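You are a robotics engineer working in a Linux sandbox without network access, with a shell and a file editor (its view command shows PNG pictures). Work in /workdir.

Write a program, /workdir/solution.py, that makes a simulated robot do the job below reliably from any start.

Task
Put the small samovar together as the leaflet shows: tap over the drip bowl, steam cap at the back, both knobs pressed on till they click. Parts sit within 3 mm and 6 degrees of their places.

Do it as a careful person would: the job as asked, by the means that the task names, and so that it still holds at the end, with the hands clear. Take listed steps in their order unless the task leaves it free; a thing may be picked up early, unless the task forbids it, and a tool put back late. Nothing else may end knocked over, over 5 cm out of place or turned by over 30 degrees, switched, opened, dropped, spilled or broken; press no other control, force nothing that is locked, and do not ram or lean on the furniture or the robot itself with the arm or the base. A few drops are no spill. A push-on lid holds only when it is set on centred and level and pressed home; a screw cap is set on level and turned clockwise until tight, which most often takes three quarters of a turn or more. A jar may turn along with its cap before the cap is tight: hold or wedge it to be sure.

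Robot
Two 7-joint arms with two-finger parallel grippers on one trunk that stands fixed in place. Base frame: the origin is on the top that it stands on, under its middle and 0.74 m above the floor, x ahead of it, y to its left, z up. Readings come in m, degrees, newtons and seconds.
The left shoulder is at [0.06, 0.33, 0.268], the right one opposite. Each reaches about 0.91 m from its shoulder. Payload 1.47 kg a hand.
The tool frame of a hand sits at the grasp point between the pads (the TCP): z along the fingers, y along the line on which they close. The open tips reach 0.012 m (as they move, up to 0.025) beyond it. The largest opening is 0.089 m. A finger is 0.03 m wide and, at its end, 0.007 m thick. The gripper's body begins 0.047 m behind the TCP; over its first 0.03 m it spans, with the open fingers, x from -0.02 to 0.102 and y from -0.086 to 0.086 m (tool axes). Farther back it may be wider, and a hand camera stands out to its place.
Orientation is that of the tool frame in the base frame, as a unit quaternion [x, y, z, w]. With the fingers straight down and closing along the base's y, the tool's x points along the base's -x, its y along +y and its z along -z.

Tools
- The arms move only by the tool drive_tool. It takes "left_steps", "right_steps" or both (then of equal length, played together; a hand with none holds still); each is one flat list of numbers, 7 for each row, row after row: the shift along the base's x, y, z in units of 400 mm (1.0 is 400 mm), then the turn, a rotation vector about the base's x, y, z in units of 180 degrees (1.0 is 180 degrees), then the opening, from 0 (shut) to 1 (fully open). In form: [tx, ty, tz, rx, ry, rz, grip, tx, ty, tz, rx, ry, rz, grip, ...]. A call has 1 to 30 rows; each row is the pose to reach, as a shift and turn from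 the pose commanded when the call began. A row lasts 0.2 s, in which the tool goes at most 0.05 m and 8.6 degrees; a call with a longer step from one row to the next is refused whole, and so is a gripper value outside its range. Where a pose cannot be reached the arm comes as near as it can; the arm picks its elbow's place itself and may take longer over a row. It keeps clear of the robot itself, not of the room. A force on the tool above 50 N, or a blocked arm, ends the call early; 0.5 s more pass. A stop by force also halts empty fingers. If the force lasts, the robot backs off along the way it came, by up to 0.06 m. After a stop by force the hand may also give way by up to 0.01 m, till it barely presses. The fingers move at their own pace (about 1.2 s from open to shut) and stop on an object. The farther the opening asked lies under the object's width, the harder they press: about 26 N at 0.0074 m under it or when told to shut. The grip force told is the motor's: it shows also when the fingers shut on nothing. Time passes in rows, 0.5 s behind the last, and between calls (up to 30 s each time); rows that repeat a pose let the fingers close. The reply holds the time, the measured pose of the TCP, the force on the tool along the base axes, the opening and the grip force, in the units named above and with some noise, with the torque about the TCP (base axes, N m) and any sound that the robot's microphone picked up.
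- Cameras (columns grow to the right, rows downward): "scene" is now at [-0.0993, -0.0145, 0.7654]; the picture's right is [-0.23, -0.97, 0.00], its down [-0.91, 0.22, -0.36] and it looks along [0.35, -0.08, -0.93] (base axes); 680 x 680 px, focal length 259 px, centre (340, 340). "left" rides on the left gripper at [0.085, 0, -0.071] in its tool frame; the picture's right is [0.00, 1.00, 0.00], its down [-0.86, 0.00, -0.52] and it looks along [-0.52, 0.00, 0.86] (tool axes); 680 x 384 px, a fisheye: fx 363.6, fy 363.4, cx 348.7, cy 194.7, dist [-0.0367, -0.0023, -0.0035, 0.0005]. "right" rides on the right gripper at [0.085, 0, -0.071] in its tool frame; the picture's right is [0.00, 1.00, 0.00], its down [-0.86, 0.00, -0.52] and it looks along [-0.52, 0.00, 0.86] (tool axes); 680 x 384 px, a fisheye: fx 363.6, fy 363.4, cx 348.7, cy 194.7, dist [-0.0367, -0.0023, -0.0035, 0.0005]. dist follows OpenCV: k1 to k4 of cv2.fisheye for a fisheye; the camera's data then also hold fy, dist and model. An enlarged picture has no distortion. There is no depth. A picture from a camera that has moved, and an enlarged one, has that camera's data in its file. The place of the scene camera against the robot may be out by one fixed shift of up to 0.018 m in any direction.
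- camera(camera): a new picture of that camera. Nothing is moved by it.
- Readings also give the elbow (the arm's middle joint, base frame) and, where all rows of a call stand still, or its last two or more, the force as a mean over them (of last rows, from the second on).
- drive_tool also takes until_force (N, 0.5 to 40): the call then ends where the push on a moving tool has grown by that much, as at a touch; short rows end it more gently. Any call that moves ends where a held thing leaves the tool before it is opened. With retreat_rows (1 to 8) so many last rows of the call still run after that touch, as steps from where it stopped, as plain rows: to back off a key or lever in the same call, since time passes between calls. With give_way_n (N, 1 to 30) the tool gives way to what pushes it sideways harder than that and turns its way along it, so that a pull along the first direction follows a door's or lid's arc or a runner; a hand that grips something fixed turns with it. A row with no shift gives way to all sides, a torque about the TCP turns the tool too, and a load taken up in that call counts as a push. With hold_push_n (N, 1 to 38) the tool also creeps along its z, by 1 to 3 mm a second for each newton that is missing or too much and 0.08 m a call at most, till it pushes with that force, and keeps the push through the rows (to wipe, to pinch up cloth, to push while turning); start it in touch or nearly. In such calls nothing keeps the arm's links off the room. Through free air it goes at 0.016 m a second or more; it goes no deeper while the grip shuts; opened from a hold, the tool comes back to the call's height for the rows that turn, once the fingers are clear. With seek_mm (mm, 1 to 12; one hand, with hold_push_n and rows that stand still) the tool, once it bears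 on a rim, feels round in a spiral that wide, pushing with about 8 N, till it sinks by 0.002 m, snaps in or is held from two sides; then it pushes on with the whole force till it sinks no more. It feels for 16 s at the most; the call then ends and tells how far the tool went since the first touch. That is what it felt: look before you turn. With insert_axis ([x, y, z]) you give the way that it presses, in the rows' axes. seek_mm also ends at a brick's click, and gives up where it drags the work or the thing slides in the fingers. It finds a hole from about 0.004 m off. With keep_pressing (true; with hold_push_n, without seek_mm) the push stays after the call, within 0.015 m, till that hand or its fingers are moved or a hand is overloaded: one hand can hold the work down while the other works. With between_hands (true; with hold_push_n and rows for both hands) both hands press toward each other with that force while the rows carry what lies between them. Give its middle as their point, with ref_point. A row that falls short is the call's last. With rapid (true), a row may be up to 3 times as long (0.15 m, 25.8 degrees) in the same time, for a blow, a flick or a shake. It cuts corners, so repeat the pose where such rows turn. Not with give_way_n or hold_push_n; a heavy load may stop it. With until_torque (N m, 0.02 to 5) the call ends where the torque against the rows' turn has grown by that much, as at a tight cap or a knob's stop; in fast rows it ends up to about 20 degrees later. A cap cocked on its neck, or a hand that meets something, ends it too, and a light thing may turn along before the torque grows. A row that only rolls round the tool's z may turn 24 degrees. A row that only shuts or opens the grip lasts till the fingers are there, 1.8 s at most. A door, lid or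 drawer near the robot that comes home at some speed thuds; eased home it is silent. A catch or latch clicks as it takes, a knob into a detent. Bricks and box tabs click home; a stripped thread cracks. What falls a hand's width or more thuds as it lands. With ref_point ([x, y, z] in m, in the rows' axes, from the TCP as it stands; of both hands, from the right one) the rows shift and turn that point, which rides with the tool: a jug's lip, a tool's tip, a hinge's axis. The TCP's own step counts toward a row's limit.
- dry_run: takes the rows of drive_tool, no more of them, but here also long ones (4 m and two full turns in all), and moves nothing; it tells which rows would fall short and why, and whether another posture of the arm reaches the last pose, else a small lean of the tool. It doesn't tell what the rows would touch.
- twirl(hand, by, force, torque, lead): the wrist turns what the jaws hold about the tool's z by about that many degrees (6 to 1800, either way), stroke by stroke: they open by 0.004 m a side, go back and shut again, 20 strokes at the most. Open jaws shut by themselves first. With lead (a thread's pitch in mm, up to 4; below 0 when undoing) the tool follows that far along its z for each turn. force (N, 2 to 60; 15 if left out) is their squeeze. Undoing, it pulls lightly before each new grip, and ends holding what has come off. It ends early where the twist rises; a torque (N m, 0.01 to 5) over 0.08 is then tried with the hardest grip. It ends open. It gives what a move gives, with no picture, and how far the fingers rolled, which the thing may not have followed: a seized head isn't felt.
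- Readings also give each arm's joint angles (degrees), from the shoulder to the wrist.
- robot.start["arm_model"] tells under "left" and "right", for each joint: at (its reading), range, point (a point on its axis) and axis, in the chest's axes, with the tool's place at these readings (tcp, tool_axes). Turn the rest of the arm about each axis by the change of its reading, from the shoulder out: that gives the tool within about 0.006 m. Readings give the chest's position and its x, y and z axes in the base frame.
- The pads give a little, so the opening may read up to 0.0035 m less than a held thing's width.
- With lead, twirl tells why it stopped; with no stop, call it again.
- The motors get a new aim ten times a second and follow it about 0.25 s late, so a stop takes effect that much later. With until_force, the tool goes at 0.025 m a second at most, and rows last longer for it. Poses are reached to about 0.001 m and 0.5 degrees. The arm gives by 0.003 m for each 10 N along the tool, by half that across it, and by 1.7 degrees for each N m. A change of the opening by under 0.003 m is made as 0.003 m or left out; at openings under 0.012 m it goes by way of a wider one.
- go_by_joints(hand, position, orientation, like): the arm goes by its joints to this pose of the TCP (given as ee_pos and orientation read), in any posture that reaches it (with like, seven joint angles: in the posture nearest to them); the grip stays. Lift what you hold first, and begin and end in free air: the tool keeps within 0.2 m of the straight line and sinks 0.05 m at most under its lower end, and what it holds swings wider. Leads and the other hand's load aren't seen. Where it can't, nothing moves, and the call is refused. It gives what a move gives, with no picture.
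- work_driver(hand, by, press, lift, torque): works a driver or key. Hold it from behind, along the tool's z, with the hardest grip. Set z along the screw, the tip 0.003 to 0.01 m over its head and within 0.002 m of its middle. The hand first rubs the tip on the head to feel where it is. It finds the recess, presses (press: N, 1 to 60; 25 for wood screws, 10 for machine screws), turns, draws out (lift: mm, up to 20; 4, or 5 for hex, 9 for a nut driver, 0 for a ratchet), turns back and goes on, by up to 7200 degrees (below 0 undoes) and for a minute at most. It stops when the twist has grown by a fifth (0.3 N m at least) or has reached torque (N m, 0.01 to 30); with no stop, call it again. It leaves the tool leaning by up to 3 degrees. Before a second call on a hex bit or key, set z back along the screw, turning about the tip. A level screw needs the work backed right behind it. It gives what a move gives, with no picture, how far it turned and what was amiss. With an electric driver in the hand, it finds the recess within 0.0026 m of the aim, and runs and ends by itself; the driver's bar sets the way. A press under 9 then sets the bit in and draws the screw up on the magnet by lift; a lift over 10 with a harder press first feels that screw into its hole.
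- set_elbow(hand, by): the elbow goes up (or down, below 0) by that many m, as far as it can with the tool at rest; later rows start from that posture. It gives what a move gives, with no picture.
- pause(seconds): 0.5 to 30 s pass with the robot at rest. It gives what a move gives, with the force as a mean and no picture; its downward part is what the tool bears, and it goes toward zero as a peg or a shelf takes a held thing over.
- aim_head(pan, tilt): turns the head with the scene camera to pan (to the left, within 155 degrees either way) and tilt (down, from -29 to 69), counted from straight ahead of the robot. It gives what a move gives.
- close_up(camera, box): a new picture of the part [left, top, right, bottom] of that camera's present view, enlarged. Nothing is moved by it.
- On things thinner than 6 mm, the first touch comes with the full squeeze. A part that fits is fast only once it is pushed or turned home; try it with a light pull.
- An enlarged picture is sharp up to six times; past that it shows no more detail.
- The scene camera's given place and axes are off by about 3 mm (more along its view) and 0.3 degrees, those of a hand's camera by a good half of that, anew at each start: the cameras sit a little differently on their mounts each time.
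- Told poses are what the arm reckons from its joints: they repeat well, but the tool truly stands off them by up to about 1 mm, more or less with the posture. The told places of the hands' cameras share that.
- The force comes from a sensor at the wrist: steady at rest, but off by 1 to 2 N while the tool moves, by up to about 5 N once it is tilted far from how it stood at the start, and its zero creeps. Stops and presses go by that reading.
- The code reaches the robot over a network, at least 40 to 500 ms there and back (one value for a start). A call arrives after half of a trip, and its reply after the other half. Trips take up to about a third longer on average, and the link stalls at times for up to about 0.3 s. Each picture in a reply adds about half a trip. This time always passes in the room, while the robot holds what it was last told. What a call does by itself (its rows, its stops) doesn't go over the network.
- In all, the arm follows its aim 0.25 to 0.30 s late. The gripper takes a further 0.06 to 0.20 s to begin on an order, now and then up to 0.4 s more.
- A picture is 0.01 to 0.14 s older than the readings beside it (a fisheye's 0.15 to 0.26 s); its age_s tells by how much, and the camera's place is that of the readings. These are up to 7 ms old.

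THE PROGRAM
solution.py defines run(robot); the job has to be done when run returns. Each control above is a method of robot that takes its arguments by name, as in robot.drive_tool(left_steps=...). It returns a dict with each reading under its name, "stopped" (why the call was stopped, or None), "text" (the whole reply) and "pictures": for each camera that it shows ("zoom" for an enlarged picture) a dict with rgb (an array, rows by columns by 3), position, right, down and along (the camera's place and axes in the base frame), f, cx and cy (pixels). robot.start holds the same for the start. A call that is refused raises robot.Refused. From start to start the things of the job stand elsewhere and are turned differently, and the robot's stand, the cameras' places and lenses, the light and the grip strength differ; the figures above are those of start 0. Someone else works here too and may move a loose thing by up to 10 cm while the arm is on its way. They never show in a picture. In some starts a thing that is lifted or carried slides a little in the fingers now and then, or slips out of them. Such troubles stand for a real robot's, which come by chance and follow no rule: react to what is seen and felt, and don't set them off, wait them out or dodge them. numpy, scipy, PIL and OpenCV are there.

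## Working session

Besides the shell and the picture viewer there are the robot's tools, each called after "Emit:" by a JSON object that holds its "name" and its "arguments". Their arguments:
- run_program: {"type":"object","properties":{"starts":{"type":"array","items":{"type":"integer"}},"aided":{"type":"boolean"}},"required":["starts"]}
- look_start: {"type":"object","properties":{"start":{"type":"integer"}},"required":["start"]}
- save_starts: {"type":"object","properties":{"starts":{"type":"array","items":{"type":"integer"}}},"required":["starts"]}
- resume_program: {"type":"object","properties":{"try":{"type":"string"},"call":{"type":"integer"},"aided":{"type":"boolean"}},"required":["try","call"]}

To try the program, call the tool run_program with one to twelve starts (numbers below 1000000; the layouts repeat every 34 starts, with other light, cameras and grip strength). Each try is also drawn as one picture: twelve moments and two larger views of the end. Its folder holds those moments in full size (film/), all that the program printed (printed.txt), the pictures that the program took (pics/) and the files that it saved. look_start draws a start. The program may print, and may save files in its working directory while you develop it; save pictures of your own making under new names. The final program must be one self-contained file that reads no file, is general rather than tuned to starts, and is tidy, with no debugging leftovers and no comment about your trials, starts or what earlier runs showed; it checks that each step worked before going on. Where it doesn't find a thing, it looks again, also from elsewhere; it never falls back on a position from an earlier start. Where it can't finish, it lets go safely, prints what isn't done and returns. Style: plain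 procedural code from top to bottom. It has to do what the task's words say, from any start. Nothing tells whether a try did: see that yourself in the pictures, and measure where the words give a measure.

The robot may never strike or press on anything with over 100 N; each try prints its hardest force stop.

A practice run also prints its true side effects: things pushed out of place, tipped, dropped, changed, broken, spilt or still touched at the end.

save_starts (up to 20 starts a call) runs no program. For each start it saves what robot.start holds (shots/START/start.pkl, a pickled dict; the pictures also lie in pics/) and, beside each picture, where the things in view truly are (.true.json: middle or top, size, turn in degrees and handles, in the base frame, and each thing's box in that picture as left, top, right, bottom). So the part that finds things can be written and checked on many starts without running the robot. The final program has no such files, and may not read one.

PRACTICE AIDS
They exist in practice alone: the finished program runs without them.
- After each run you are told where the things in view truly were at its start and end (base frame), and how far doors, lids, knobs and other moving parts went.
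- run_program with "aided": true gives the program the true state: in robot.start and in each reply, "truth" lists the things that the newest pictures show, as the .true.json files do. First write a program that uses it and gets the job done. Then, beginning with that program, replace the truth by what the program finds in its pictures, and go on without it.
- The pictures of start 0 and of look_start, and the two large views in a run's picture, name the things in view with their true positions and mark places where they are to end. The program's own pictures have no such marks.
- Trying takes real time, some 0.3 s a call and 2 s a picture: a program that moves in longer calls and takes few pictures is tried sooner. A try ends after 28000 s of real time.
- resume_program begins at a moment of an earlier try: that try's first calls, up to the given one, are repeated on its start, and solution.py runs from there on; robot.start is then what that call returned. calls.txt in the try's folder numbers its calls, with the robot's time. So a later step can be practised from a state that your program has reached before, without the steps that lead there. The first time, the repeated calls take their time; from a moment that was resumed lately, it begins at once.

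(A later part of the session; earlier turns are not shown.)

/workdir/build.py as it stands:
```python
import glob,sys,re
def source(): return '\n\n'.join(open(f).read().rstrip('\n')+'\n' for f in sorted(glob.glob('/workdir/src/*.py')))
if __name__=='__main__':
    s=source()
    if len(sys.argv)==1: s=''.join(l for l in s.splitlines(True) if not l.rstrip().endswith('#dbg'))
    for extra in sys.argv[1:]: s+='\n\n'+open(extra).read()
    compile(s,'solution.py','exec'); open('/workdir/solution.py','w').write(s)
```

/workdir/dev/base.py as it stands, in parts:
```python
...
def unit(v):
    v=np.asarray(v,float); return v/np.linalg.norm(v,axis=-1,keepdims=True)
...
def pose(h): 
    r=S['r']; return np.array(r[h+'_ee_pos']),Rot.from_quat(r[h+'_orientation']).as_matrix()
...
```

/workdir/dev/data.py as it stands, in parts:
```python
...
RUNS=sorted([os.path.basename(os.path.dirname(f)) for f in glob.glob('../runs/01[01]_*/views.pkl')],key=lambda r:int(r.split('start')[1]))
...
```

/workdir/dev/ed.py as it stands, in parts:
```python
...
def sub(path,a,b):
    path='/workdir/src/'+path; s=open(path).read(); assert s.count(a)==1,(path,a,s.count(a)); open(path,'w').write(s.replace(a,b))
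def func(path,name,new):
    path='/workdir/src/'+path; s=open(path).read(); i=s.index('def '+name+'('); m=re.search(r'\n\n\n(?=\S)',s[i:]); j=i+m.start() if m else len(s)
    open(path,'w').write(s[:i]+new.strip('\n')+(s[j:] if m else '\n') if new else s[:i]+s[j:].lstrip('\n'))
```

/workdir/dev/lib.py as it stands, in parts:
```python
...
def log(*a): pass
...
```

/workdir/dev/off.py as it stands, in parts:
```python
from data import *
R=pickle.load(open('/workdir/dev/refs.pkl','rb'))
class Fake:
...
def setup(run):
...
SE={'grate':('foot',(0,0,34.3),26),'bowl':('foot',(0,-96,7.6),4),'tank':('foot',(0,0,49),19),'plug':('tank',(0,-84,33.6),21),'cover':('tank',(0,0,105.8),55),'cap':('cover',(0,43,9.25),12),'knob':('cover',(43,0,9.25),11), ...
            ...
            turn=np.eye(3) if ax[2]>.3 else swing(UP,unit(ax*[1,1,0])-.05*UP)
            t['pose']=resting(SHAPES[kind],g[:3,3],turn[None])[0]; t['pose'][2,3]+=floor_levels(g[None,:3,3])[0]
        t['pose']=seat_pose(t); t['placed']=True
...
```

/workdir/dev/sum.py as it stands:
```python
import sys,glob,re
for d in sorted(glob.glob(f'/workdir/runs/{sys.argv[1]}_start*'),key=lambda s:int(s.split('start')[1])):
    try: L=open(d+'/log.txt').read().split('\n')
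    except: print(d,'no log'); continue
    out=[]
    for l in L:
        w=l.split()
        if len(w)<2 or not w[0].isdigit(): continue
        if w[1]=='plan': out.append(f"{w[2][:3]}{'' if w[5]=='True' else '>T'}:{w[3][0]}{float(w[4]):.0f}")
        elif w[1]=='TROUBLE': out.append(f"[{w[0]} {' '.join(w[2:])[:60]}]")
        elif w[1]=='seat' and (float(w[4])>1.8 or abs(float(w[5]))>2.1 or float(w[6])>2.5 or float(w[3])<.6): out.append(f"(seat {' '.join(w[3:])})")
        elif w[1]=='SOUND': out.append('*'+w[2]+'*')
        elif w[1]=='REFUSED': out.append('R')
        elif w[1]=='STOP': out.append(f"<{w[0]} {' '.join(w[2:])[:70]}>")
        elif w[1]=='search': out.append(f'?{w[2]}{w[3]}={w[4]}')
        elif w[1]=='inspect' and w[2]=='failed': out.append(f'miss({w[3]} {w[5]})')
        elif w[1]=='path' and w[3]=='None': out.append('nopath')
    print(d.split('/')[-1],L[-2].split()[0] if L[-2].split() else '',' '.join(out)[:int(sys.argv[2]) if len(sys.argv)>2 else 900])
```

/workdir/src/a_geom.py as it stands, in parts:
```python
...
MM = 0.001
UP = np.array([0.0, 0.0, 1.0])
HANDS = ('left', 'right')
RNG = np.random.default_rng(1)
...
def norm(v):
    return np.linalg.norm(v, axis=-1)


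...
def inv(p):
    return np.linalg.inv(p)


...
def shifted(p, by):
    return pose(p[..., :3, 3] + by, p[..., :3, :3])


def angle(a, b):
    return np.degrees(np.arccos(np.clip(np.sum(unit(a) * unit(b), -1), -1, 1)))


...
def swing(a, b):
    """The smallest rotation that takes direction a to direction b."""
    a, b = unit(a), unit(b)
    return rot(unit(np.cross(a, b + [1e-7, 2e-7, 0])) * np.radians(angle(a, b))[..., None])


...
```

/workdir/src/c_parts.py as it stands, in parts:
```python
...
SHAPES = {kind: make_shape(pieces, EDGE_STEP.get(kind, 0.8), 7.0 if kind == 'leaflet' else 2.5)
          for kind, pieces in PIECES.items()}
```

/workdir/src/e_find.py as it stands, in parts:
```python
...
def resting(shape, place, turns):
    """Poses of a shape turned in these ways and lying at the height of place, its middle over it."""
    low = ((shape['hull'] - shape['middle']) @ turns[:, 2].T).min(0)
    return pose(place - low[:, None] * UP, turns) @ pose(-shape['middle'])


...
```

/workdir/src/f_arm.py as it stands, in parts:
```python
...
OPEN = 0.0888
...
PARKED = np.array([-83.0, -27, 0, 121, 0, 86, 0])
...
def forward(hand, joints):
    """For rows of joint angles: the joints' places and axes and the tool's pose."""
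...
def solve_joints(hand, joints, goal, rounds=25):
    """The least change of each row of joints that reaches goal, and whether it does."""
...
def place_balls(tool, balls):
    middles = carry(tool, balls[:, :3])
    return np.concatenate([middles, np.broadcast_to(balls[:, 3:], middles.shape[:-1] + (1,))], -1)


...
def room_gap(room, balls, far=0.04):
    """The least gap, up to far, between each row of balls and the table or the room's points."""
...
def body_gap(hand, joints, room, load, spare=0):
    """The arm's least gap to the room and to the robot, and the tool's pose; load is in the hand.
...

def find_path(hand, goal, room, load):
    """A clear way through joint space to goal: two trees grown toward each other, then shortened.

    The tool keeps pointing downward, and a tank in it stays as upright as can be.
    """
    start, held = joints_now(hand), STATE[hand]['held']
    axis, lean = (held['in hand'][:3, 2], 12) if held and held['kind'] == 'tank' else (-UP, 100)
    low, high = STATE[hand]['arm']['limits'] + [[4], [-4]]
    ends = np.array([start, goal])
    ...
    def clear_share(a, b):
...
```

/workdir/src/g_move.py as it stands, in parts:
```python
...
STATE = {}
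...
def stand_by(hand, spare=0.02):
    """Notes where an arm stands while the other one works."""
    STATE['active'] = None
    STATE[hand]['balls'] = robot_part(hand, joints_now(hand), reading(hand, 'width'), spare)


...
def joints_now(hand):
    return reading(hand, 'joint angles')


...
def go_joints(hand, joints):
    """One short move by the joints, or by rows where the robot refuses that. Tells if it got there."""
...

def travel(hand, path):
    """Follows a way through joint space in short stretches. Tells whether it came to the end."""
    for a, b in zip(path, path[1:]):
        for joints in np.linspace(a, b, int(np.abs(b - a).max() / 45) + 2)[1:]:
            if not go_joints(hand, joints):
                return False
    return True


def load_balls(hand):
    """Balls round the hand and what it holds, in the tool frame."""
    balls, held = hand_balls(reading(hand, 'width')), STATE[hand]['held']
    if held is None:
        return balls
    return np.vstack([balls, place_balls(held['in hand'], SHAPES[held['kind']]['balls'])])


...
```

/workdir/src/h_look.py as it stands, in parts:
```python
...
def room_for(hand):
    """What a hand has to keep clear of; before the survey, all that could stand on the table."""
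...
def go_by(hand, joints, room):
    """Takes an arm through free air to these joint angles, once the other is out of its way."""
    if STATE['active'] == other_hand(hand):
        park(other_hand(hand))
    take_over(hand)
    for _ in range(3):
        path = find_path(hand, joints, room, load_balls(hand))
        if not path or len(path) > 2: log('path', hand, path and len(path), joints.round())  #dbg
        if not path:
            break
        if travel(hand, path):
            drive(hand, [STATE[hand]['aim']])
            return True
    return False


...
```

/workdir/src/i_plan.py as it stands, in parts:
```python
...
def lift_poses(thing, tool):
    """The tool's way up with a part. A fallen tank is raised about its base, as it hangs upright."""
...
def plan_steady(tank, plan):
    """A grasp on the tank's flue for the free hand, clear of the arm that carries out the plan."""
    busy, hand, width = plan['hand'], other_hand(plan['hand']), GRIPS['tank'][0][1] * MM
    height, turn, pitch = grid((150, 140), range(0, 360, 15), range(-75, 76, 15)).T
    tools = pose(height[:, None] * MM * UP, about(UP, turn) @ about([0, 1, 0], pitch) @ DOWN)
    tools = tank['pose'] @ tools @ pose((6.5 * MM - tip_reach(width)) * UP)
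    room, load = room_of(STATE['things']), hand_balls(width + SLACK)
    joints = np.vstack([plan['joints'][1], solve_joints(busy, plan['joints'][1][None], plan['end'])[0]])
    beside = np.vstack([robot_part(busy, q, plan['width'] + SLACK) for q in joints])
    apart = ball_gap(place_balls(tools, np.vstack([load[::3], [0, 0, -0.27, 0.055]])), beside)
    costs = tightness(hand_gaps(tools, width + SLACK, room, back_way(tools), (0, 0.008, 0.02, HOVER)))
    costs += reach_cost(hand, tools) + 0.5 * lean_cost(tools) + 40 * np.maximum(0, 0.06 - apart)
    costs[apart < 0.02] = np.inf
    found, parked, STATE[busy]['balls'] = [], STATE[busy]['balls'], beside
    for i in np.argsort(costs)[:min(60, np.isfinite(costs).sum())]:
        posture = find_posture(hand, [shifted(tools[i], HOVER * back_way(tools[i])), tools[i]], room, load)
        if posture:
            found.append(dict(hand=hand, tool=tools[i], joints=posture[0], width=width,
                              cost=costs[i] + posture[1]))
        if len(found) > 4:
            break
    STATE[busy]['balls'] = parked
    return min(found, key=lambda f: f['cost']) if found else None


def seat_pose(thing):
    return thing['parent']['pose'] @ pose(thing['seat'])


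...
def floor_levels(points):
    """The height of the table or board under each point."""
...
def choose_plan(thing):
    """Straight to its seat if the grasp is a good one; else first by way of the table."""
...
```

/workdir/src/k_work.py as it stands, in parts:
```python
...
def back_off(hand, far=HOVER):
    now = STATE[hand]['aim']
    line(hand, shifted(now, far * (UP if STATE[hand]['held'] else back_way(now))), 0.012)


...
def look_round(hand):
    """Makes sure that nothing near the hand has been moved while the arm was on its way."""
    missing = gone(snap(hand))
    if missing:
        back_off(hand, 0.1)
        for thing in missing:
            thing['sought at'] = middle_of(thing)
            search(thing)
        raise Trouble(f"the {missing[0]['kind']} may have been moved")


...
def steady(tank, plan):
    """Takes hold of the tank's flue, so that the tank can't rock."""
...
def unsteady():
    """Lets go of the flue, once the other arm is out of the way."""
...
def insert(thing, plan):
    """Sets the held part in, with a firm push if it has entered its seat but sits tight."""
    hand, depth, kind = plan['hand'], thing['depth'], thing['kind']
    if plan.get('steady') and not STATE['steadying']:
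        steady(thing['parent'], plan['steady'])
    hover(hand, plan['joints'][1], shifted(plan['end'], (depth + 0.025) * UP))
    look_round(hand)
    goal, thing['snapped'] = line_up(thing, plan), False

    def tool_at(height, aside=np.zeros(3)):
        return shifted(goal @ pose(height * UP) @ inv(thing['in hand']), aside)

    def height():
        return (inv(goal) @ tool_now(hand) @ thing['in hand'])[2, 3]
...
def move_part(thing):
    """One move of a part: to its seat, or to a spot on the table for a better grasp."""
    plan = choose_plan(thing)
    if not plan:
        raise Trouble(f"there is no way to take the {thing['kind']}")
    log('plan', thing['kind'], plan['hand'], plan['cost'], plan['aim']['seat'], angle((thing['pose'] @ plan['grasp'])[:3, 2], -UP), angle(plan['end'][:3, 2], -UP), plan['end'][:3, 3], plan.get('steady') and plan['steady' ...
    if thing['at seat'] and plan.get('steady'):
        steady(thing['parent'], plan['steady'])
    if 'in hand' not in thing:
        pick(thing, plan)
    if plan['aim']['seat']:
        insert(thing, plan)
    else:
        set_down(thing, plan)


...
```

```bash
cd /workdir && python - <<'E'
import sys; sys.path.insert(0,'/workdir/dev')
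from ed import *
s=open('/workdir/src/f_arm.py').read()
a=s.index('def find_path')
s=s[:a]+'''def clear_share(trip, a, b):
    """The share of the straight way from joints a to joints b that is clear, counted from a.

    Near the trip's ends the gaps may be as small as they are there.
    """
    count = int(np.abs(b - a).max() / 2.5) + 2
    joints, room, load = np.linspace(a, b, count), trip['room'], trip['load']
    gap, tool = body_gap(trip['hand'], joints, room, load, 0.012)
    away = norm(joints[:, None] - trip['ends'])
    good = gap > np.minimum(0.012, (trip['arm gaps'] - 0.002 + away * 2e-4).min(1))
    good &= room_gap(room, place_balls(tool, load)) > np.minimum(
        0.03, (trip['load gaps'] - 0.003 + away * 6e-4).min(1))
    good &= angle(tool[:, :3, :3] @ trip['axis'], UP) < trip['lean']
    places = trip['places']
    good &= norm(tool[:, :3, 3] - np.clip(tool[:, :3, 3], places.min(0), places.max(0))) < trip['stray']
    return 1.0 if good.all() else max(np.argmin(good) - 2, 0) / (count - 1)


def arched_path(trip):
    """The lowest clear arch over the straight line between the tool's ends, or None."""
    joints = np.linspace(*trip['ends'], 9)
    turns, arch = forward(trip['hand'], joints)[2][:, :3, :3], 1 - np.abs(np.linspace(-1, 1, 9)) ** 3
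    for rise in (0.01, 0.03, 0.05, 0.08, 0.11, 0.15):
        tools = pose(np.linspace(*trip['places'], 9) + np.outer(rise * arch, UP), turns)
        path, good = solve_joints(trip['hand'], joints, tools)
        if good.all() and all(clear_share(dict(trip, stray=0.16), a, b) == 1 for a, b in zip(path, path[1:])):
            return list(path)
    return None


def grown_path(trip):
    """A clear way from two trees that are grown toward each other, or None; the limits ease as they grow."""
    hand, trees = trip['hand'], [[[end]] for end in trip['ends']]
    low, high = STATE[hand]['arm']['limits'] + [[4], [-4]]
    if clear_share(trip, *trip['ends']) == 1:
        return list(trip['ends'])
    for i in range(1200):
        grown, rest = trees[i % 2], trees[1 - i % 2]
        trip.update(lean=trip['lean'] + 0.03, stray=trip['stray'] + 0.5 * MM)
        aim = grown[RNG.integers(len(grown))][-1]
        if RNG.random() < 0.4:
            higher = shifted(forward(hand, aim[None])[2][0], RNG.normal([0, 0, 0.1], 0.06))
            aim = solve_joints(hand, aim[None], higher, 6)[0][0]
        else:
            aim = np.clip(aim + RNG.random() * (rest[0][0] - aim) + RNG.normal(0, 30, 7), low, high)
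        for tree in (grown, rest):
            branch = min(tree, key=lambda b: norm(b[-1] - aim))
            share = clear_share(trip, branch[-1], aim)
            if share == 0:
                break
            aim = branch[-1] + share * (aim - branch[-1])
            tree.append(branch + [aim])
            if tree is rest and share == 1:
                return shortened(trip, trees[0][-1] + trees[1][-1][-2::-1])
    return None


def shortened(trip, path):
    for _ in range(40):
        if len(path) <= 2:
            break
        i, j = np.sort(RNG.choice(len(path) - 1, 2, replace=False))
        a, b = (path[k] + RNG.choice([0, 1, RNG.random()]) * (path[k + 1] - path[k]) for k in (i, j))
        shorter = path[:i + 1] + [a, b] + path[j + 1:]
        shorter = [q for q, r in zip(shorter, shorter[1:]) if norm(q - r) > 1e-6] + path[-1:]
        if len(shorter) <= max(len(path), 4) and clear_share(trip, a, b) == 1:
            path = shorter
    return path


def find_path(hand, goal, room, load):
    """A clear way through joint space to goal, or None.

    The tool keeps pointing downward, and a tank in it stays as upright as can be. A part is
    carried low and straight over the table.
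    """
    ends, held = np.array([joints_now(hand), goal]), STATE[hand]['held']
    if body_gap(hand, ends, room, load)[0][1] < 0.002:
        return None
    axis, lean = (held['in hand'][:3, 2], 12) if held and held['kind'] == 'tank' else (-UP, 100)
    gaps, tools = body_gap(hand, ends, room, load, 0.012)
    trip = {'hand': hand, 'room': room, 'load': load, 'ends': ends, 'places': tools[:, :3, 3],
            'arm gaps': gaps, 'load gaps': room_gap(room, place_balls(tools, load)), 'axis': axis,
            'lean': max(lean, angle(tools[:, :3, :3] @ axis, UP).max() + 5),
            'stray': 0.06 if held else np.inf}
    return held and arched_path(trip) or grown_path(trip)
'''
open('/workdir/src/f_arm.py','w').write(s)
func('g_move.py','travel','''def travel(hand, path):
    """Follows a way through joint space in stretches, short and gentle ones with a part in hand.

    Tells whether it came to the end.
    """
    for a, b in zip(path, path[1:]):
        places = forward(hand, np.linspace(a, b, 5))[2][:, :3, 3]
        carried = norm(np.diff(places, axis=0)).sum() if STATE[hand]['held'] else 0
        for joints in np.linspace(a, b, int(max(np.abs(b - a).max() / 45, carried / 0.05)) + 2)[1:]:
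            if not go_joints(hand, joints):
                return False
    return True
''')
sub('i_plan.py',"joints = np.vstack([plan['joints'][1], solve_joints(","joints = np.vstack([*plan['joints'], solve_joints(")
sub('k_work.py','''    if plan.get('steady') and not STATE['steadying']:
        steady(thing['parent'], plan['steady'])
''','')
sub('k_work.py',"if thing['at seat'] and plan.get('steady'):","if plan.get('steady'):")
sub('k_work.py','''        back_off(hand, 0.1)
''','''        back_off(hand, 0.1)
        unsteady()
''')
sub('h_look.py',"        if not path or len(path) > 2: log('path', hand, path and len(path), joints.round())  #dbg",
"""        if not path: log('path', hand, None, joints.round())  #dbg
        if path and STATE[hand]['held']: log('carry', len(path), *path_stats(hand, path))  #dbg""")
open('/workdir/dev/x_dbg.py','a').write('''def path_stats(hand,path):
    P=forward(hand,np.vstack([np.linspace(a,b,8) for a,b in zip(path,path[1:])]))[2][:,:3,3]; E=P[[0,-1]]
    return 'len',norm(np.diff(P,axis=0)).sum(),'direct',norm(E[0]-E[1]),'top',P[:,2].max(),'ends',E[:,2].max(),'minx',P[:,0].min()
''')
E
cd dev; sed -n 1,12p lib.py; cat > carry.py <<'E'
from off import *
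exec(open('/workdir/dev/x_dbg.py').read().split('def path_stats')[1].join(['def path_stats','']))
for run in RUNS[int(sys.argv[1])::2]:
    things=setup(run); line=run[4:]; k=1; t00=time.time()
    get=lambda kind:[t for t in things if t['kind']==kind and not(kind=='knob' and t['placed'])][0]
    for kind in('grate','bowl','tank','plug','cover','cap','knob','knob','crown','damper'):
        t=get(kind); par,at,depth=SE[kind]; at=np.array(at)*MM
        if kind=='knob': at=at*[k,1,1]; k=-k
        t.update(parent=get(par),seat=at,depth=depth*MM); t['set down']=0; line+=f" |{kind[:3]}"
        for i in range(4):
            pl=choose_plan(t)
            if not pl: line+=' NONE'; break
            h=pl['hand']; tool=t['pose']@pl['grasp']; q=pl['joints'][0][None]
            for p in [tool]+lift_poses(t,tool): q=solve_joints(h,q,p)[0]
            if pl.get('steady'):
                st=pl['steady']; STATE['reply'][st['hand']+'_joint angles']=solve_joints(st['hand'],st['joints'][None],st['tool'])[0][0]; stand_by(st['hand'],0); line+=f"({pl['cost']:.1f})"
            STATE['reply'][h+'_joint angles']=q[0]; STATE['reply'][h+'_width']=pl['width']; STATE[h]['held']=t; t['in hand']=inv(pl['grasp'])
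            t0=time.time(); path=find_path(h,pl['joints'][1],room_for(h),load_balls(h))
            if path: s=path_stats(h,path); line+=f" {'A' if len(path)==9 else len(path)}:{s[1]*100:.0f}/{s[3]*100:.0f}+{(s[5]-s[7])*100:.0f}"+(f'x{s[9]:.2f}' if s[9]<.13 else '')+(f'({time.time()-t0:.0f}s)' if time.time()-t0>3 else '')
            else: line+=' NOPATH'
            STATE[h]['held']=None; del t['in hand']
            for hh in HANDS: STATE['reply'][hh+'_joint angles']=PARKED; STATE['reply'][hh+'_width']=OPEN; stand_by(hh)
            if pl['aim']['seat']: break
            g=pl['end']@inv(pl['grasp']); ax=g[:3,2]; t['set down']+=1
            turn=np.eye(3) if ax[2]>.3 else swing(UP,unit(ax*[1,1,0])-.05*UP)
            t['pose']=resting(SHAPES[kind],g[:3,3],turn[None])[0]; t['pose'][2,3]+=floor_levels(g[None,:3,3])[0]
        t['pose']=seat_pose(t); t['placed']=True
    print(line,f't{time.time()-t00:.0f}',flush=True)
E
sed -i "s/resting(SHAPES\[kind\],g\[:3,3\],turn/resting(SHAPES[kind],g[:3,3]*[1,1,0],turn/" carry.py off.py
export OMP_NUM_THREADS=1 OPENBLAS_NUM_THREADS=1; (timeout 570 python carry.py 0 > /tmp/f1.txt 2>&1 &) ; timeout 570 python carry.py 1 > /tmp/f2.txt 2>&1; cat /tmp/f1.txt /tmp/f2.txt
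```

```text
import glob as _g,pickle,json,time,sys,os
for _f in sorted(_g.glob('/workdir/src/*.py')): exec(compile(open(_f).read(),_f,'exec'))
np.set_printoptions(precision=4,suppress=True,linewidth=200)
KIND={'samovar foot':'foot','samovar tank':'tank','drip bowl':'bowl','fire grate':'grate','tap plug':'plug','samovar cover':'cover','steam cap':'cap','samovar crown':'crown','flue damper':'damper','cover knob':'knob'}
def draw(view,things,im=None,colour=(0,255,0),gamma=0.7,scale=1):
    if im is None:
        im=(255*(view['rgb'][:,:,::-1]/255.)**gamma).astype(np.uint8); im=cv2.resize(im,None,fx=scale,fy=scale,interpolation=cv2.INTER_AREA if scale<1 else cv2.INTER_CUBIC)
    eye=view['camera'][:3,3]
    for k,(s,p) in enumerate(things):
        P=carry(p,outline(s,spot(inv(p),eye))[0]); P=P[~hidden(P,eye,view['hides']+things[:k]+things[k+1:])]
        for u in (project(view,P)+0.5)*scale-0.5:
            x,y=int(round(u[0])),int(round(u[1]))
start0 |gra A:29/28+2 |bow A:37/37+0 |tan A:41/39+3 |plu 5:76/67+4(3.2) A:19/17+1 |cov A:42/38+2 |cap A:59/47+9 |kno 4:55/41+6(4s) A:24/23+3 A:41/41+0 |kno 8:64/46+11(3s) 4:45/34+5 4:60/55+1 |cro 5:50/34+2 |dam A:57/44+9 t92
start2 |gra A:25/24+2 |bow A:35/34+2 |tan A:44/43+2 |plu 5:82/70+10(2.8) A:19/19+0 |cov A:36/27+5 |cap A:37/37+0 |kno 5:71/45+14(4s) A:28/28+0 |kno A:13/11+1 A:52/48+3 |cro A:42/37+2 |dam A:52/48+2 t54
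start4 |gra A:22/20+2 |bow 4:59/51+3 |tan A:38/37+2 |plu(3.8) A:19/19+0 |cov A:41/36+2 |cap 10:122/98+10 A:47/46+0 |kno 4:69/47+16(4s) A:5/4+1 A:33/28+3 |kno 6:83/74+8 3:53/47+4 |cro 6:106/79+16x0.10(5s) A:53/50+2 |dam 5:73/52+5x0.08 t90
start7 |gra A:24/23+2 |bow 4:58/49+6 |tan A:44/42+3 |plu(2.8) A:27/27+0 |cov A:36/31+2 |cap 4:59/50+4 |kno A:21/17+5 A:46/42+3 |kno 5:30/19+5 A:44/40+3 |cro A:38/36+1 |dam A:49/45+2 t35
start9 |gra A:33/32+2 |bow 8:66/52+7 |tan A:44/44+2 |plu(4.2) A:32/31+1 |cov A:47/42+2 |cap 4:55/43+3 |kno 4:54/41+4(4s) 4:16/4+1x0.13 A:43/27+9 |kno 8:72/44+8(3s) A:30/29+2 A:59/53+6 |cro A:59/46+8 |dam A:42/37+2 t81
start12 |gra A:29/28+2 |bow 6:70/45+4 |tan A:37/36+2 |plu(2.9) A:35/35+0 |cov A:34/29+2 |cap 5:64/52+3 |kno 6:60/43+13(6s) 4:41/35+1 |kno A:8/8+1 A:40/30+6 |cro A:41/39+1 |dam A:42/37+2 t49
start1 |gra A:37/36+2 |bow A:41/41+1 |tan A:44/43+2 |plu 7:92/65+9(3.7) A:24/24+0 |cov A:39/34+2 |cap A:36/36+0 |kno 6:46/28+6 |kno A:9/8+1 A:31/31+0 |cro A:33/28+2 |dam 4:55/43+2 t49
start3 |gra A:35/34+2 |bow A:58/51+11 |tan A:40/39+2 |plu(4.4) A:29/29+0 |cov A:40/35+2 |cap 4:48/41+0 |kno 6:59/39+12 11:72/48+14(4s) A:24/24+0 |kno A:17/16+1 5:48/38+4 |cro 8:73/30+7 |dam A:49/45+2 t64
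start6 |gra A:32/31+2 |bow A:63/51+14 |tan A:35/34+2 |plu(3.0) A:42/37+5 |cov A:35/30+2 |cap 5:53/39+4 |kno NOPATH A:24/24+0 |kno A:9/8+1 A:36/36+0 |cro A:55/51+2 |dam A:47/32+9 t55
start8 |gra A:29/28+2 |bow A:23/22+3 6:47/30+4 |tan A:36/35+2 |plu(4.4) A:33/32+0 |cov A:35/30+2 |cap 4:67/51+3 |kno 13:123/42+9(8s) A:32/26+3 |kno 10:92/51+10(14s) A:29/23+3 |cro A:106/40+7x0.13 |dam A:51/47+2 t72
start10 |gra A:43/37+7 A:21/19+2 |bow A:53/38+14 |tan A:43/41+3 |plu A:31/30+3(3.5) 5:36/18+1 |cov A:49/45+2 |cap A:29/28+3 4:15/3+2 A:53/39+9 |kno A:17/14+3 A:30/30+0 |kno A:8/7+1 4:48/41+4 |cro A:33/28+2 |dam 5:55/41+4 t61
start13 |gra A:30/29+2 |bow A:62/50+14 |tan A:40/39+2 |plu(3.2) A:48/46+2 |cov 4:41/26+3 |cap 4:59/48+4 |kno 10:70/42+10 6:57/42+4 A:47/32+9 |kno A:17/17+1 A:28/28+0 |cro A:39/37+1 |dam A:56/49+5 t67
start18 |gra A:41/40+2 |bow A:32/32+0 |tan A:28/27+3 A:28/25+3 |plu 5:66/39+10 A:3/1+1(2.7) A:22/21+0 |cov A:42/38+2 |cap A:36/36+0 |kno 4:36/24+3 |kno A:17/16+1 A:27/21+3 |cro 10:92/36+4(4s) |dam A:56/52+2 t52
```

```bash
cd /workdir && python build.py dev/x_dbg.py
```

```text
(no output)
```

Emit:
{"name": "run_program", "arguments": {"starts": [44,46,53,54,55,56,57,58,59,60]}}

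```text
start 44: the program ran to its end; ended at 1896 s after 1479 calls; force stops 0; side effects: none; picture: runs/040_start44/film.png
truly, at the start (base frame, m): samovar foot middle [0.219, 0.132, 0.03], turned -27.0 degrees; samovar tank middle [0.461, 0.48, 0.089], turned 33.0 degrees; drip bowl middle [0.272, 0.442, 0.024], turned 9.0 degrees; fire grate middle [0.175, 0.347, 0.026], turned -170.0 degrees; tap plug middle [0.211, -0.29, 0.036], turned -143.0 degrees; samovar cover middle [0.459, -0.191, 0.024], turned 98.0 degrees; steam cap middle [0.133, -0.268, 0.009], turned -11.0 degrees; samovar crown middle [0.193, -0.055, 0.029], turned -66.0 degrees; flue damper middle [0.147, -0.199, 0.025], turned 104.0 degrees; cover knob middle [0.256, -0.178, 0.019], turned -58.0 degrees; cover knob middle [0.297, -0.202, 0.019], turned 63.0 degrees; samovar leaflet middle [0.578, 0.135, 0.133], turned -90.0 degrees; samovar parts board middle [0.31, -0.175, 0.015], turned -90.0 degrees
truly, at the end (base frame, m): samovar foot middle [0.219, 0.132, 0.03], turned -27.0 degrees; samovar tank middle [0.223, 0.136, 0.128], turned -26.0 degrees; drip bowl middle [0.189, 0.072, 0.022], turned -42.0 degrees; fire grate middle [0.234, 0.158, 0.053], turned -142.0 degrees; tap plug middle [0.197, 0.083, 0.109], turned 153.0 degrees; samovar cover middle [0.234, 0.158, 0.168], turned -27.0 degrees; steam cap middle [0.254, 0.197, 0.177], turned -140.0 degrees; samovar crown middle [0.234, 0.158, 0.202], turned -77.0 degrees; flue damper middle [0.234, 0.158, 0.22], turned 151.0 degrees; cover knob middle [0.273, 0.139, 0.178], turned -126.0 degrees; cover knob middle [0.196, 0.177, 0.178], turned 126.0 degrees
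the bowl slipped out
the bowl can't be made out
the bowl can't be made out
the bowl can't be made out
the bowl can't be made out
the plug slipped out
the samovar is put together

start 46: the program ran to its end; ended at 1319 s after 994 calls; force stops 0; side effects: none; picture: runs/040_start46/film.png
truly, at the start (base frame, m): samovar foot middle [0.377, -0.226, 0.03], turned -10.0 degrees; samovar tank middle [0.384, 0.141, 0.089], turned 22.0 degrees; drip bowl middle [0.24, 0.138, 0.024], turned -172.0 degrees; fire grate middle [0.2, -0.003, 0.025], turned -135.0 degrees; tap plug middle [0.419, -0.613, 0.036], turned -86.0 degrees; samovar cover middle [0.435, -0.421, 0.024], turned -98.0 degrees; steam cap middle [0.248, -0.634, 0.021], turned -50.0 degrees; samovar crown middle [0.249, -0.512, 0.029], turned -55.0 degrees; flue damper middle [0.343, -0.521, 0.029], turned -178.0 degrees; cover knob middle [0.17, -0.383, 0.009], turned 63.0 degrees; cover knob middle [0.333, -0.465, 0.019], turned 57.0 degrees; samovar leaflet middle [0.628, -0.215, 0.133], turned -90.0 degrees; samovar tank board middle [0.349, 0.093, 0.011], turned -85.0 degrees
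truly, at the end (base frame, m): samovar foot middle [0.377, -0.226, 0.03], turned -10.0 degrees; samovar tank middle [0.378, -0.22, 0.128], turned -11.0 degrees; drip bowl middle [0.365, -0.291, 0.022], turned 73.0 degrees; tap plug middle [0.367, -0.278, 0.109], turned -11.0 degrees; samovar cover middle [0.383, -0.196, 0.168], turned -11.0 degrees; steam cap middle [0.392, -0.153, 0.177], turned -113.0 degrees; samovar crown middle [0.384, -0.196, 0.202], turned 25.0 degrees; flue damper middle [0.383, -0.196, 0.22], turned 85.0 degrees; cover knob middle [0.426, -0.204, 0.178], turned -74.0 degrees; cover knob middle [0.341, -0.188, 0.178], turned 41.0 degrees
the cap may have been moved
the cap slipped out
the samovar is put together

start 53: the program ran to its end; ended at 1880 s after 1185 calls; force stops 0; side effects: none; picture: runs/040_start53/film.png
truly, at the start (base frame, m): samovar foot middle [0.218, -0.176, 0.03], turned 105.0 degrees; samovar tank middle [0.381, 0.175, 0.089], turned -150.0 degrees; drip bowl middle [0.107, 0.12, 0.024], turned -84.0 degrees; fire grate middle [0.147, -0.014, 0.026], turned 30.0 degrees; tap plug middle [0.292, -0.603, 0.036], turned 92.0 degrees; samovar cover middle [0.33, -0.48, 0.024], turned -90.0 degrees; steam cap middle [0.199, -0.582, 0.021], turned 71.0 degrees; samovar crown middle [0.162, -0.416, 0.029], turned 129.0 degrees; flue damper middle [0.278, -0.67, 0.024], turned -100.0 degrees; cover knob middle [0.156, -0.491, 0.019], turned 91.0 degrees; cover knob middle [0.085, -0.517, 0.009], turned 134.0 degrees; samovar leaflet middle [0.524, -0.176, 0.133], turned -90.0 degrees; samovar tank board middle [0.248, 0.117, 0.011], turned -85.0 degrees; samovar parts board middle [0.26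, -0.525, 0.015], turned -90.0 degrees
truly, at the end (base frame, m): samovar foot middle [0.218, -0.176, 0.03], turned 105.0 degrees; samovar tank middle [0.213, -0.177, 0.128], turned 106.0 degrees; drip bowl middle [0.283, -0.158, 0.022], turned -93.0 degrees; tap plug middle [0.271, -0.161, 0.109], turned 105.0 degrees; samovar cover middle [0.19, -0.182, 0.168], turned 106.0 degrees; steam cap middle [0.149, -0.194, 0.177], turned 136.0 degrees; samovar crown middle [0.191, -0.182, 0.202], turned 127.0 degrees; flue damper middle [0.19, -0.184, 0.22], turned -24.0 degrees; cover knob middle [0.179, -0.141, 0.178], turned 56.0 degrees; cover knob middle [0.202, -0.224, 0.178], turned -32.0 degrees; samovar parts board middle [0.26, -0.525, 0.015], turned -90.0 degrees
the bowl slipped out
the knob may have been moved
the cap slipped out
the knob slipped out
the samovar is put together

start 54: the program ran to its end; ended at 1489 s after 1065 calls; force stops 0; side effects: none; picture: runs/040_start54/film.png
truly, at the start (base frame, m): samovar foot middle [0.334, -0.203, 0.03], turned 121.0 degrees; samovar tank middle [0.428, 0.19, 0.089], turned 142.0 degrees; drip bowl middle [0.232, 0.102, 0.024], turned -103.0 degrees; fire grate middle [0.428, -0.015, 0.026], turned 119.0 degrees; tap plug middle [0.24, -0.5, 0.036], turned 56.0 degrees; samovar cover middle [0.402, -0.495, 0.024], turned -5.0 degrees; steam cap middle [0.254, -0.616, 0.021], turned 74.0 degrees; samovar crown middle [0.389, -0.667, 0.026], turned -4.0 degrees; flue damper middle [0.191, -0.608, 0.024], turned -38.0 degrees; cover knob middle [0.372, -0.347, 0.009], turned -109.0 degrees; cover knob middle [0.298, -0.539, 0.019], turned -17.0 degrees; samovar tank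 board middle [0.329, 0.091, 0.011], turned -79.0 degrees; samovar leaflet middle [0.631, -0.152, 0.133], turned -89.0 degrees
truly, at the end (base frame, m): samovar foot middle [0.334, -0.203, 0.03], turned 121.0 degrees; samovar tank middle [0.331, -0.206, 0.128], turned 121.0 degrees; drip bowl middle [0.392, -0.167, 0.022], turned 53.0 degrees; tap plug middle [0.382, -0.175, 0.109], turned 121.0 degrees; samovar cover middle [0.311, -0.219, 0.168], turned 123.0 degrees; steam cap middle [0.275, -0.242, 0.177], turned 122.0 degrees; samovar crown middle [0.311, -0.218, 0.202], turned -98.0 degrees; flue damper middle [0.309, -0.218, 0.22], turned 106.0 degrees; cover knob middle [0.288, -0.183, 0.178], turned 145.0 degrees; cover knob middle [0.334, -0.255, 0.178], turned -71.0 degrees
the bowl slipped out
the crown slipped out
the crown slipped out
the crown slipped out
the samovar is put together

start 55: the program ran to its end; ended at 1537 s after 1057 calls; force stops 0; side effects: none; picture: runs/040_start55/film.png
truly, at the start (base frame, m): samovar foot middle [0.339, 0.1, 0.03], turned 104.0 degrees; samovar tank middle [0.36, 0.494, 0.089], turned 111.0 degrees; fire grate middle [0.168, 0.318, 0.026], turned -153.0 degrees; tap plug middle [0.511, -0.251, 0.007], turned -95.0 degrees; samovar cover middle [0.38, -0.23, 0.024], turned -90.0 degrees; steam cap middle [0.191, -0.368, 0.021], turned -117.0 degrees; samovar crown middle [0.258, -0.175, 0.029], turned 79.0 degrees; flue damper middle [0.37, -0.372, 0.029], turned 167.0 degrees; cover knob middle [0.171, -0.125, 0.009], turned 69.0 degrees; cover knob middle [0.184, -0.308, 0.019], turned 3.0 degrees; samovar leaflet middle [0.573, 0.086, 0.133], turned -90.0 degrees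; samovar parts board middle [0.31, -0.275, 0.015], turned -90.0 degrees; samovar tank board middle [0.281, 0.37, 0.011], turned -86.0 degrees
truly, at the end (base frame, m): samovar foot middle [0.339, 0.1, 0.03], turned 104.0 degrees; samovar tank middle [0.334, 0.098, 0.128], turned 105.0 degrees; drip bowl middle [0.404, 0.117, 0.022], turned -135.0 degrees; tap plug middle [0.392, 0.114, 0.109], turned 105.0 degrees; samovar cover middle [0.312, 0.092, 0.168], turned 105.0 degrees; steam cap middle [0.27, 0.082, 0.177], turned 78.0 degrees; samovar crown middle [0.311, 0.092, 0.202], turned -116.0 degrees; flue damper middle [0.312, 0.092, 0.22], turned 151.0 degrees; cover knob middle [0.323, 0.05, 0.178], turned -158.0 degrees; cover knob middle [0.301, 0.134, 0.178], turned -99.0 degrees
the samovar is put together

start 56: the program ran to its end; ended at 1262 s after 943 calls; force stops 0; side effects: none; picture: runs/040_start56/film.png
truly, at the start (base frame, m): samovar foot middle [0.238, -0.196, 0.03], turned -115.0 degrees; samovar tank middle [0.473, 0.191, 0.089], turned 139.0 degrees; drip bowl middle [0.241, 0.201, 0.024], turned -112.0 degrees; fire grate middle [0.224, -0.04, 0.024], turned -74.0 degrees; tap plug middle [0.431, -0.402, 0.036], turned -88.0 degrees; samovar cover middle [0.505, -0.541, 0.022], turned -150.0 degrees; steam cap middle [0.269, -0.663, 0.021], turned -128.0 degrees; samovar crown middle [0.232, -0.45, 0.029], turned 169.0 degrees; flue damper middle [0.199, -0.55, 0.029], turned -170.0 degrees; cover knob middle [0.307, -0.321, 0.01], turned 97.0 degrees; cover knob middle [0.315, -0.542, 0.018], turned -88.0 degrees; samovar leaflet middle [0.628, -0.215, 0.133], turned -90.0 degrees; samovar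 tank board middle [0.353, 0.109, 0.011], turned -85.0 degrees
truly, at the end (base frame, m): samovar foot middle [0.238, -0.196, 0.03], turned -115.0 degrees; samovar tank middle [0.242, -0.199, 0.128], turned -115.0 degrees; drip bowl middle [0.176, -0.167, 0.022], turned 103.0 degrees; tap plug middle [0.188, -0.174, 0.109], turned 66.0 degrees; samovar cover middle [0.265, -0.208, 0.168], turned -114.0 degrees; samovar crown middle [0.265, -0.208, 0.202], turned 175.0 degrees; flue damper middle [0.264, -0.208, 0.22], turned -134.0 degrees; cover knob middle [0.247, -0.247, 0.178], turned 168.0 degrees; cover knob middle [0.283, -0.169, 0.178], turned 47.0 degrees; samovar parts board middle [0.341, -0.534, 0.015], turned -88.0 degrees
the knob may have been moved
the samovar is put together

start 57: the program ran to its end; ended at 1165 s after 874 calls; force stops 0; side effects: none; picture: runs/040_start57/film.png
truly, at the start (base frame, m): samovar foot middle [0.31, -0.184, 0.03], turned 85.0 degrees; samovar tank middle [0.352, 0.205, 0.089], turned -27.0 degrees; drip bowl middle [0.169, 0.17, 0.024], turned 178.0 degrees; fire grate middle [0.11, 0.062, 0.022], turned -125.0 degrees; tap plug middle [0.406, -0.489, 0.036], turned 177.0 degrees; samovar cover middle [0.377, -0.385, 0.024], turned -8.0 degrees; steam cap middle [0.166, -0.471, 0.021], turned 164.0 degrees; samovar crown middle [0.327, -0.509, 0.029], turned -180.0 degrees; flue damper middle [0.24, -0.546, 0.029], turned -138.0 degrees; cover knob middle [0.291, -0.382, 0.019], turned -25.0 degrees; cover knob middle [0.274, -0.419, 0.022], turned -93.0 degrees; samovar leaflet middle [0.578, -0.165, 0.133], turned -90.0 degrees; samovar tank board middle [0.278, 0.138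, 0.011], turned -92.0 degrees
truly, at the end (base frame, m): samovar foot middle [0.31, -0.184, 0.03], turned 85.0 degrees; samovar tank middle [0.304, -0.183, 0.128], turned 85.0 degrees; drip bowl middle [0.376, -0.19, 0.022], turned 127.0 degrees; tap plug middle [0.364, -0.188, 0.109], turned -96.0 degrees; samovar cover middle [0.28, -0.181, 0.168], turned 86.0 degrees; steam cap middle [0.237, -0.178, 0.177], turned -170.0 degrees; samovar crown middle [0.281, -0.181, 0.202], turned 11.0 degrees; flue damper middle [0.281, -0.181, 0.22], turned -67.0 degrees; cover knob middle [0.283, -0.138, 0.178], turned -152.0 degrees; cover knob middle [0.277, -0.224, 0.178], turned -156.0 degrees
the plug slipped out
the samovar is put together

start 58: the program ran to its end; ended at 1141 s after 801 calls; force stops 0; side effects: none; picture: runs/040_start58/film.png
truly, at the start (base frame, m): samovar foot middle [0.299, -0.2, 0.03], turned 137.0 degrees; samovar tank middle [0.442, 0.148, 0.089], turned -137.0 degrees; drip bowl middle [0.234, 0.194, 0.024], turned -85.0 degrees; fire grate middle [0.225, 0.06, 0.026], turned 67.0 degrees; tap plug middle [0.517, -0.606, 0.027], turned -64.0 degrees; samovar cover middle [0.44, -0.478, 0.024], turned 96.0 degrees; steam cap middle [0.342, -0.575, 0.021], turned -52.0 degrees; samovar crown middle [0.233, -0.44, 0.029], turned -96.0 degrees; flue damper middle [0.193, -0.608, 0.024], turned 32.0 degrees; cover knob middle [0.317, -0.367, 0.009], turned 76.0 degrees; cover knob middle [0.247, -0.505, 0.019], turned 47.0 degrees; samovar tank board middle [0.349, 0.081, 0.011], turned -94.0 degrees; samovar leaflet middle [0.628, -0.215, 0.133], turned -90.0 degrees
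truly, at the end (base frame, m): samovar foot middle [0.299, -0.2, 0.03], turned 137.0 degrees; samovar tank middle [0.295, -0.204, 0.128], turned 137.0 degrees; drip bowl middle [0.345, -0.152, 0.022], turned -144.0 degrees; tap plug middle [0.335, -0.16, 0.109], turned 138.0 degrees; samovar cover middle [0.278, -0.221, 0.168], turned 137.0 degrees; steam cap middle [0.25, -0.252, 0.177], turned -20.0 degrees; samovar crown middle [0.278, -0.221, 0.202], turned -94.0 degrees; flue damper middle [0.277, -0.221, 0.22], turned -178.0 degrees; cover knob middle [0.247, -0.191, 0.178], turned 143.0 degrees; cover knob middle [0.31, -0.25, 0.178], turned 52.0 degrees
the samovar is put together

start 59: the program ran to its end; ended at 1353 s after 937 calls; force stops 0; side effects: none; picture: runs/040_start59/film.png
truly, at the start (base frame, m): samovar foot middle [0.306, 0.085, 0.03], turned 94.0 degrees; samovar tank middle [0.4, 0.451, 0.089], turned 86.0 degrees; drip bowl middle [0.221, 0.449, 0.024], turned -72.0 degrees; fire grate middle [0.179, 0.28, 0.026], turned 8.0 degrees; tap plug middle [0.212, -0.308, 0.036], turned -115.0 degrees; samovar cover middle [0.38, -0.23, 0.024], turned -90.0 degrees; steam cap middle [0.181, -0.368, 0.021], turned -25.0 degrees; samovar crown middle [0.168, -0.222, 0.029], turned -80.0 degrees; flue damper middle [0.253, -0.164, 0.029], turned -37.0 degrees; cover knob middle [0.148, -0.151, 0.012], turned 180.0 degrees; cover knob middle [0.275, -0.245, 0.022], turned -90.0 degrees; samovar parts board middle [0.31, -0.275, 0.015], turned -90.0 degrees; samovar leaflet middle [0.578, 0.035, 0.133], turned -90.0 degrees; samovar tank board middle [0.315, 0.339, 0.011], turned -90.0 degrees
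truly, at the end (base frame, m): samovar foot middle [0.306, 0.085, 0.03], turned 94.0 degrees; samovar tank middle [0.3, 0.085, 0.128], turned 94.0 degrees; drip bowl middle [0.373, 0.089, 0.022], turned 68.0 degrees; tap plug middle [0.36, 0.089, 0.109], turned -85.0 degrees; samovar cover middle [0.276, 0.084, 0.168], turned 93.0 degrees; steam cap middle [0.233, 0.082, 0.177], turned -65.0 degrees; samovar crown middle [0.276, 0.084, 0.202], turned 102.0 degrees; flue damper middle [0.276, 0.084, 0.22], turned -18.0 degrees; cover knob middle [0.274, 0.127, 0.178], turned 34.0 degrees; cover knob middle [0.279, 0.041, 0.178], turned -101.0 degrees
the bowl may have been moved
the samovar is put together

start 60: the program ran to its end; ended at 1460 s after 1062 calls; force stops 0; side effects: none; picture: runs/040_start60/film.png
truly, at the start (base frame, m): samovar foot middle [0.262, -0.153, 0.03], turned 103.0 degrees; samovar tank middle [0.36, 0.174, 0.089], turned -88.0 degrees; drip bowl middle [0.156, 0.147, 0.024], turned -61.0 degrees; fire grate middle [0.132, 0.013, 0.026], turned 34.0 degrees; tap plug middle [0.273, -0.634, 0.036], turned 58.0 degrees; samovar cover middle [0.305, -0.473, 0.024], turned -179.0 degrees; steam cap middle [0.197, -0.628, 0.021], turned 118.0 degrees; samovar crown middle [0.156, -0.536, 0.029], turned -59.0 degrees; flue damper middle [0.123, -0.616, 0.029], turned 149.0 degrees; cover knob middle [0.334, -0.373, 0.009], turned 64.0 degrees; cover knob middle [0.208, -0.471, 0.019], turned -16.0 degrees; samovar leaflet middle [0.528, -0.215, 0.133], turned -90.0 degrees; samovar tank board middle [0.257, 0.118, 0.011], turned -86.0 degrees; samovar parts board middle [0.26, -0.525, 0.015], turned -90.0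 degrees
truly, at the end (base frame, m): samovar foot middle [0.262, -0.153, 0.03], turned 103.0 degrees; samovar tank middle [0.257, -0.155, 0.128], turned 103.0 degrees; drip bowl middle [0.328, -0.137, 0.022], turned -94.0 degrees; tap plug middle [0.316, -0.141, 0.11], turned -76.0 degrees; samovar cover middle [0.234, -0.161, 0.168], turned 103.0 degrees; steam cap middle [0.193, -0.17, 0.177], turned -124.0 degrees; samovar crown middle [0.235, -0.16, 0.202], turned -1.0 degrees; flue damper middle [0.234, -0.159, 0.22], turned -49.0 degrees; cover knob middle [0.225, -0.119, 0.178], turned 61.0 degrees; cover knob middle [0.244, -0.202, 0.178], turned -56.0 degrees; samovar parts board middle [0.26, -0.525, 0.015], turned -90.0 degrees
the knob may have been moved
the samovar is put together
```

```bash
cd /workdir && cp solution.py dev/good_040.py; python dev/sum.py 040 620; awk '$1>200 && $1<760' runs/040_start44/log.txt | grep -E "inspect|search|TROUBLE|plan" | cut -c1-110 | head -24; ls runs/040_start44/*.jpg | sed 's/.*\///' | sed -n 14,24p | tr '\n' ' '
```

```text
040_start44 1888 gra>T:l4 gra:r0 bow:l1 [274 the bowl slipped out] miss(bowl 0.48) ?bowl0=0.68 miss(bowl 0.47) ?bowl0=0.68 miss(bowl 0.48) ?bowl0=0.69 [381 the bowl can't be made out] miss(bowl 0.48) ?bowl0=0.68 miss(bowl 0.47) ?bowl0=0.69 miss(bowl 0.48) ?bowl0=0.69 [488 the bowl can't be made out] miss(bowl 0.48) ?bowl0=0.69 miss(bowl 0.48) ?bowl0=0.68 miss(bowl 0.48) ?bowl0=0.69 [597 the bowl can't be made out] miss(bowl 0.48) ?bowl0=0.68 miss(bowl 0.47) ?bowl0=0.68 miss(bowl 0.48) ?bowl0=0.70 [704 the bowl can't be made out] miss(bowl 0.47) ?bowl0=0.67 bow:l1 tan:l0 plu>T:r3 plu:r3 [979 the plug slipped out] plu:r4 (seat 0.85
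040_start46 1312 gra:r1 bow:r0 tan:r1 plu:r3 cov:r0 cap:r1 ?cap0=0.81 [562 the cap may have been moved] cap:r1 *thud* [593 the cap slipped out] miss(cap 0) ?cap0=0.81 cap>T:r20 cap>T:r8 cap:r1 kno>T:r8 kno:r0 *snap* kno>T:r8 kno:r1 *snap* cro:r1 dam:r1
040_start53 1872 gra:l1 bow:r1 [249 the bowl slipped out] bow:r1 tan:r1 plu>T:r1 plu:l4 ?knob0=0.14 ?knob1=0.69 [633 the knob may have been moved] plu:l4 cov:r1 cap:r1 *thud* [900 the cap slipped out] cap>T:r10 cap:r1 kno>T:r9 kno>T:r9 kno:l1 *snap* kno>T:r11 [1388 the knob slipped out] kno>T:r8 kno:r1 *snap* cro:r3 dam:r1 (seat 0.70 0.85 0.58 3.71 0)
040_start54 1482 gra:r1 bow:r0 [232 the bowl slipped out] bow:r1 tan:l1 plu>T:r1 plu:l4 cov:r0 cap:r1 kno>T:r8 kno:r0 *snap* kno>T:r7 kno:r0 *snap* cro:r1 <1112 stopped in row 7 (right hand): the held thing left the tool; the comma> [1114 the crown slipped out] miss(crown 0) ?crown0=0.77 cro:r0 <1181 stopped in row 6 (right hand): the held thing left the tool; the comma> [1183 the crown slipped out] cro:r1 <1214 stopped in row 6 (right hand): the held thing left the tool; the comma> [1216 the crown slipped out] cro:r1 dam:r1
040_start55 1530 gra>T:l4 gra:l1 bow:l2 tan:l0 plu>T:r11 plu>T:r12 plu>T:l1 plu>T:l1 plu>T:l1 plu>T:l1 plu:r6 cov:r1 cap:r3 kno>T:r8 kno:r1 *snap* kno>T:l11 kno:l1 *snap* cro:l0 dam:r0
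040_start56 1254 gra:r2 bow:r2 tan:l1 plu>T:r1 plu:r6 cov:r1 cap:r1 kno>T:r8 kno:r0 *snap* kno>T:r7 ?knob0=0.85 [906 the knob may have been moved] kno>T:r9 kno:r1 *snap* cro:r2 dam:r1
040_start57 1159 gra:r2 bow:r1 tan:l1 plu:r3 <388 stopped in row 5 (right hand): the held thing left the tool; the comma> [390 the plug slipped out] plu:r3 cov:r0 cap:r2 kno>T:r7 kno:l0 *snap* kno:r2 *snap* cro:r1 dam:r1 (seat 0.64 0.60 2.15 0.26 2.47) (seat 0.62 1.86 1.35 0.60 0)
040_start58 1132 gra:r1 bow:r0 tan:r1 plu>T:r0 plu:l4 cov:r0 cap:r1 kno>T:r5 kno:l1 *snap* kno>T:r9 kno:r1 *snap* cro:r2 dam:r1
040_start59 1342 gra:l3 bow:l2 ?bowl0=0.90 [224 the bowl may have been moved] bow:l2 tan:l0 plu:r4 cov:r1 cap>T:r4 cap:r1 kno>T:l8 kno>T:l6 kno:r0 *snap* kno:l1 *snap* cro>T:r3 cro:r0 dam:r1
040_start60 1452 gra:l0 bow:r1 tan:l0 plu>T:r1 plu:l3 cov:r1 cap:r1 kno>T:r6 kno:l1 *snap* nopath kno>T:r7 kno:l1 ?knob0=0.82 [993 the knob may have been moved] kno>T:l12 kno>T:l5 kno:l1 *snap* cro:r1 dam:r1
243 inspect bowl 2 0.89 0.87 [0.2726 0.4418 0.0103 t0.1 y-0.0]
243 plan bowl left 1.44 True 0.14 0.38 [0.19 0.07 0.05] None
274 TROUBLE the bowl slipped out
287 inspect failed bowl 2 0.48
310 search bowl 0 0.68 [0.1882 0.0718 0.0055 t0.6 y-0.0]
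323 inspect failed bowl 2 0.47
345 search bowl 0 0.68 [0.1883 0.0719 0.0053 t0.3 y0.0]
359 inspect failed bowl 2 0.48
381 search bowl 0 0.69 [0.1881 0.0718 0.0056 t0.3 y-0.0]
381 TROUBLE the bowl can't be made out
396 inspect failed bowl 2 0.48
418 search bowl 0 0.68 [0.1881 0.0718 0.0057 t0.4 y-0.0]
431 inspect failed bowl 2 0.47
454 search bowl 0 0.69 [0.1883 0.0718 0.0055 t0.3 y0.0]
466 inspect failed bowl 2 0.48
488 search bowl 0 0.69 [0.1882 0.0718 0.0052 t0.6 y-0.0]
488 TROUBLE the bowl can't be made out
503 inspect failed bowl 2 0.48
525 search bowl 0 0.69 [0.1883 0.0720 0.0059 t1.0 y0.2]
539 inspect failed bowl 2 0.48
561 search bowl 0 0.68 [0.1883 0.0718 0.0057 t0.6 y0.1]
575 inspect failed bowl 2 0.48
597 search bowl 0 0.69 [0.1881 0.0717 0.0056 t0.7 y0.1]
597 TROUBLE the bowl can't be made out
v014_inspect_bowl.jpg v015_pick_bowl.jpg v016_miss_bowl.jpg v017_miss_bowl.jpg v018_miss_bowl.jpg v019_miss_bowl.jpg v020_miss_bowl.jpg v021_miss_bowl.jpg v022_miss_bowl.jpg v023_miss_bowl.jpg v024_miss_bowl.jpg 
```

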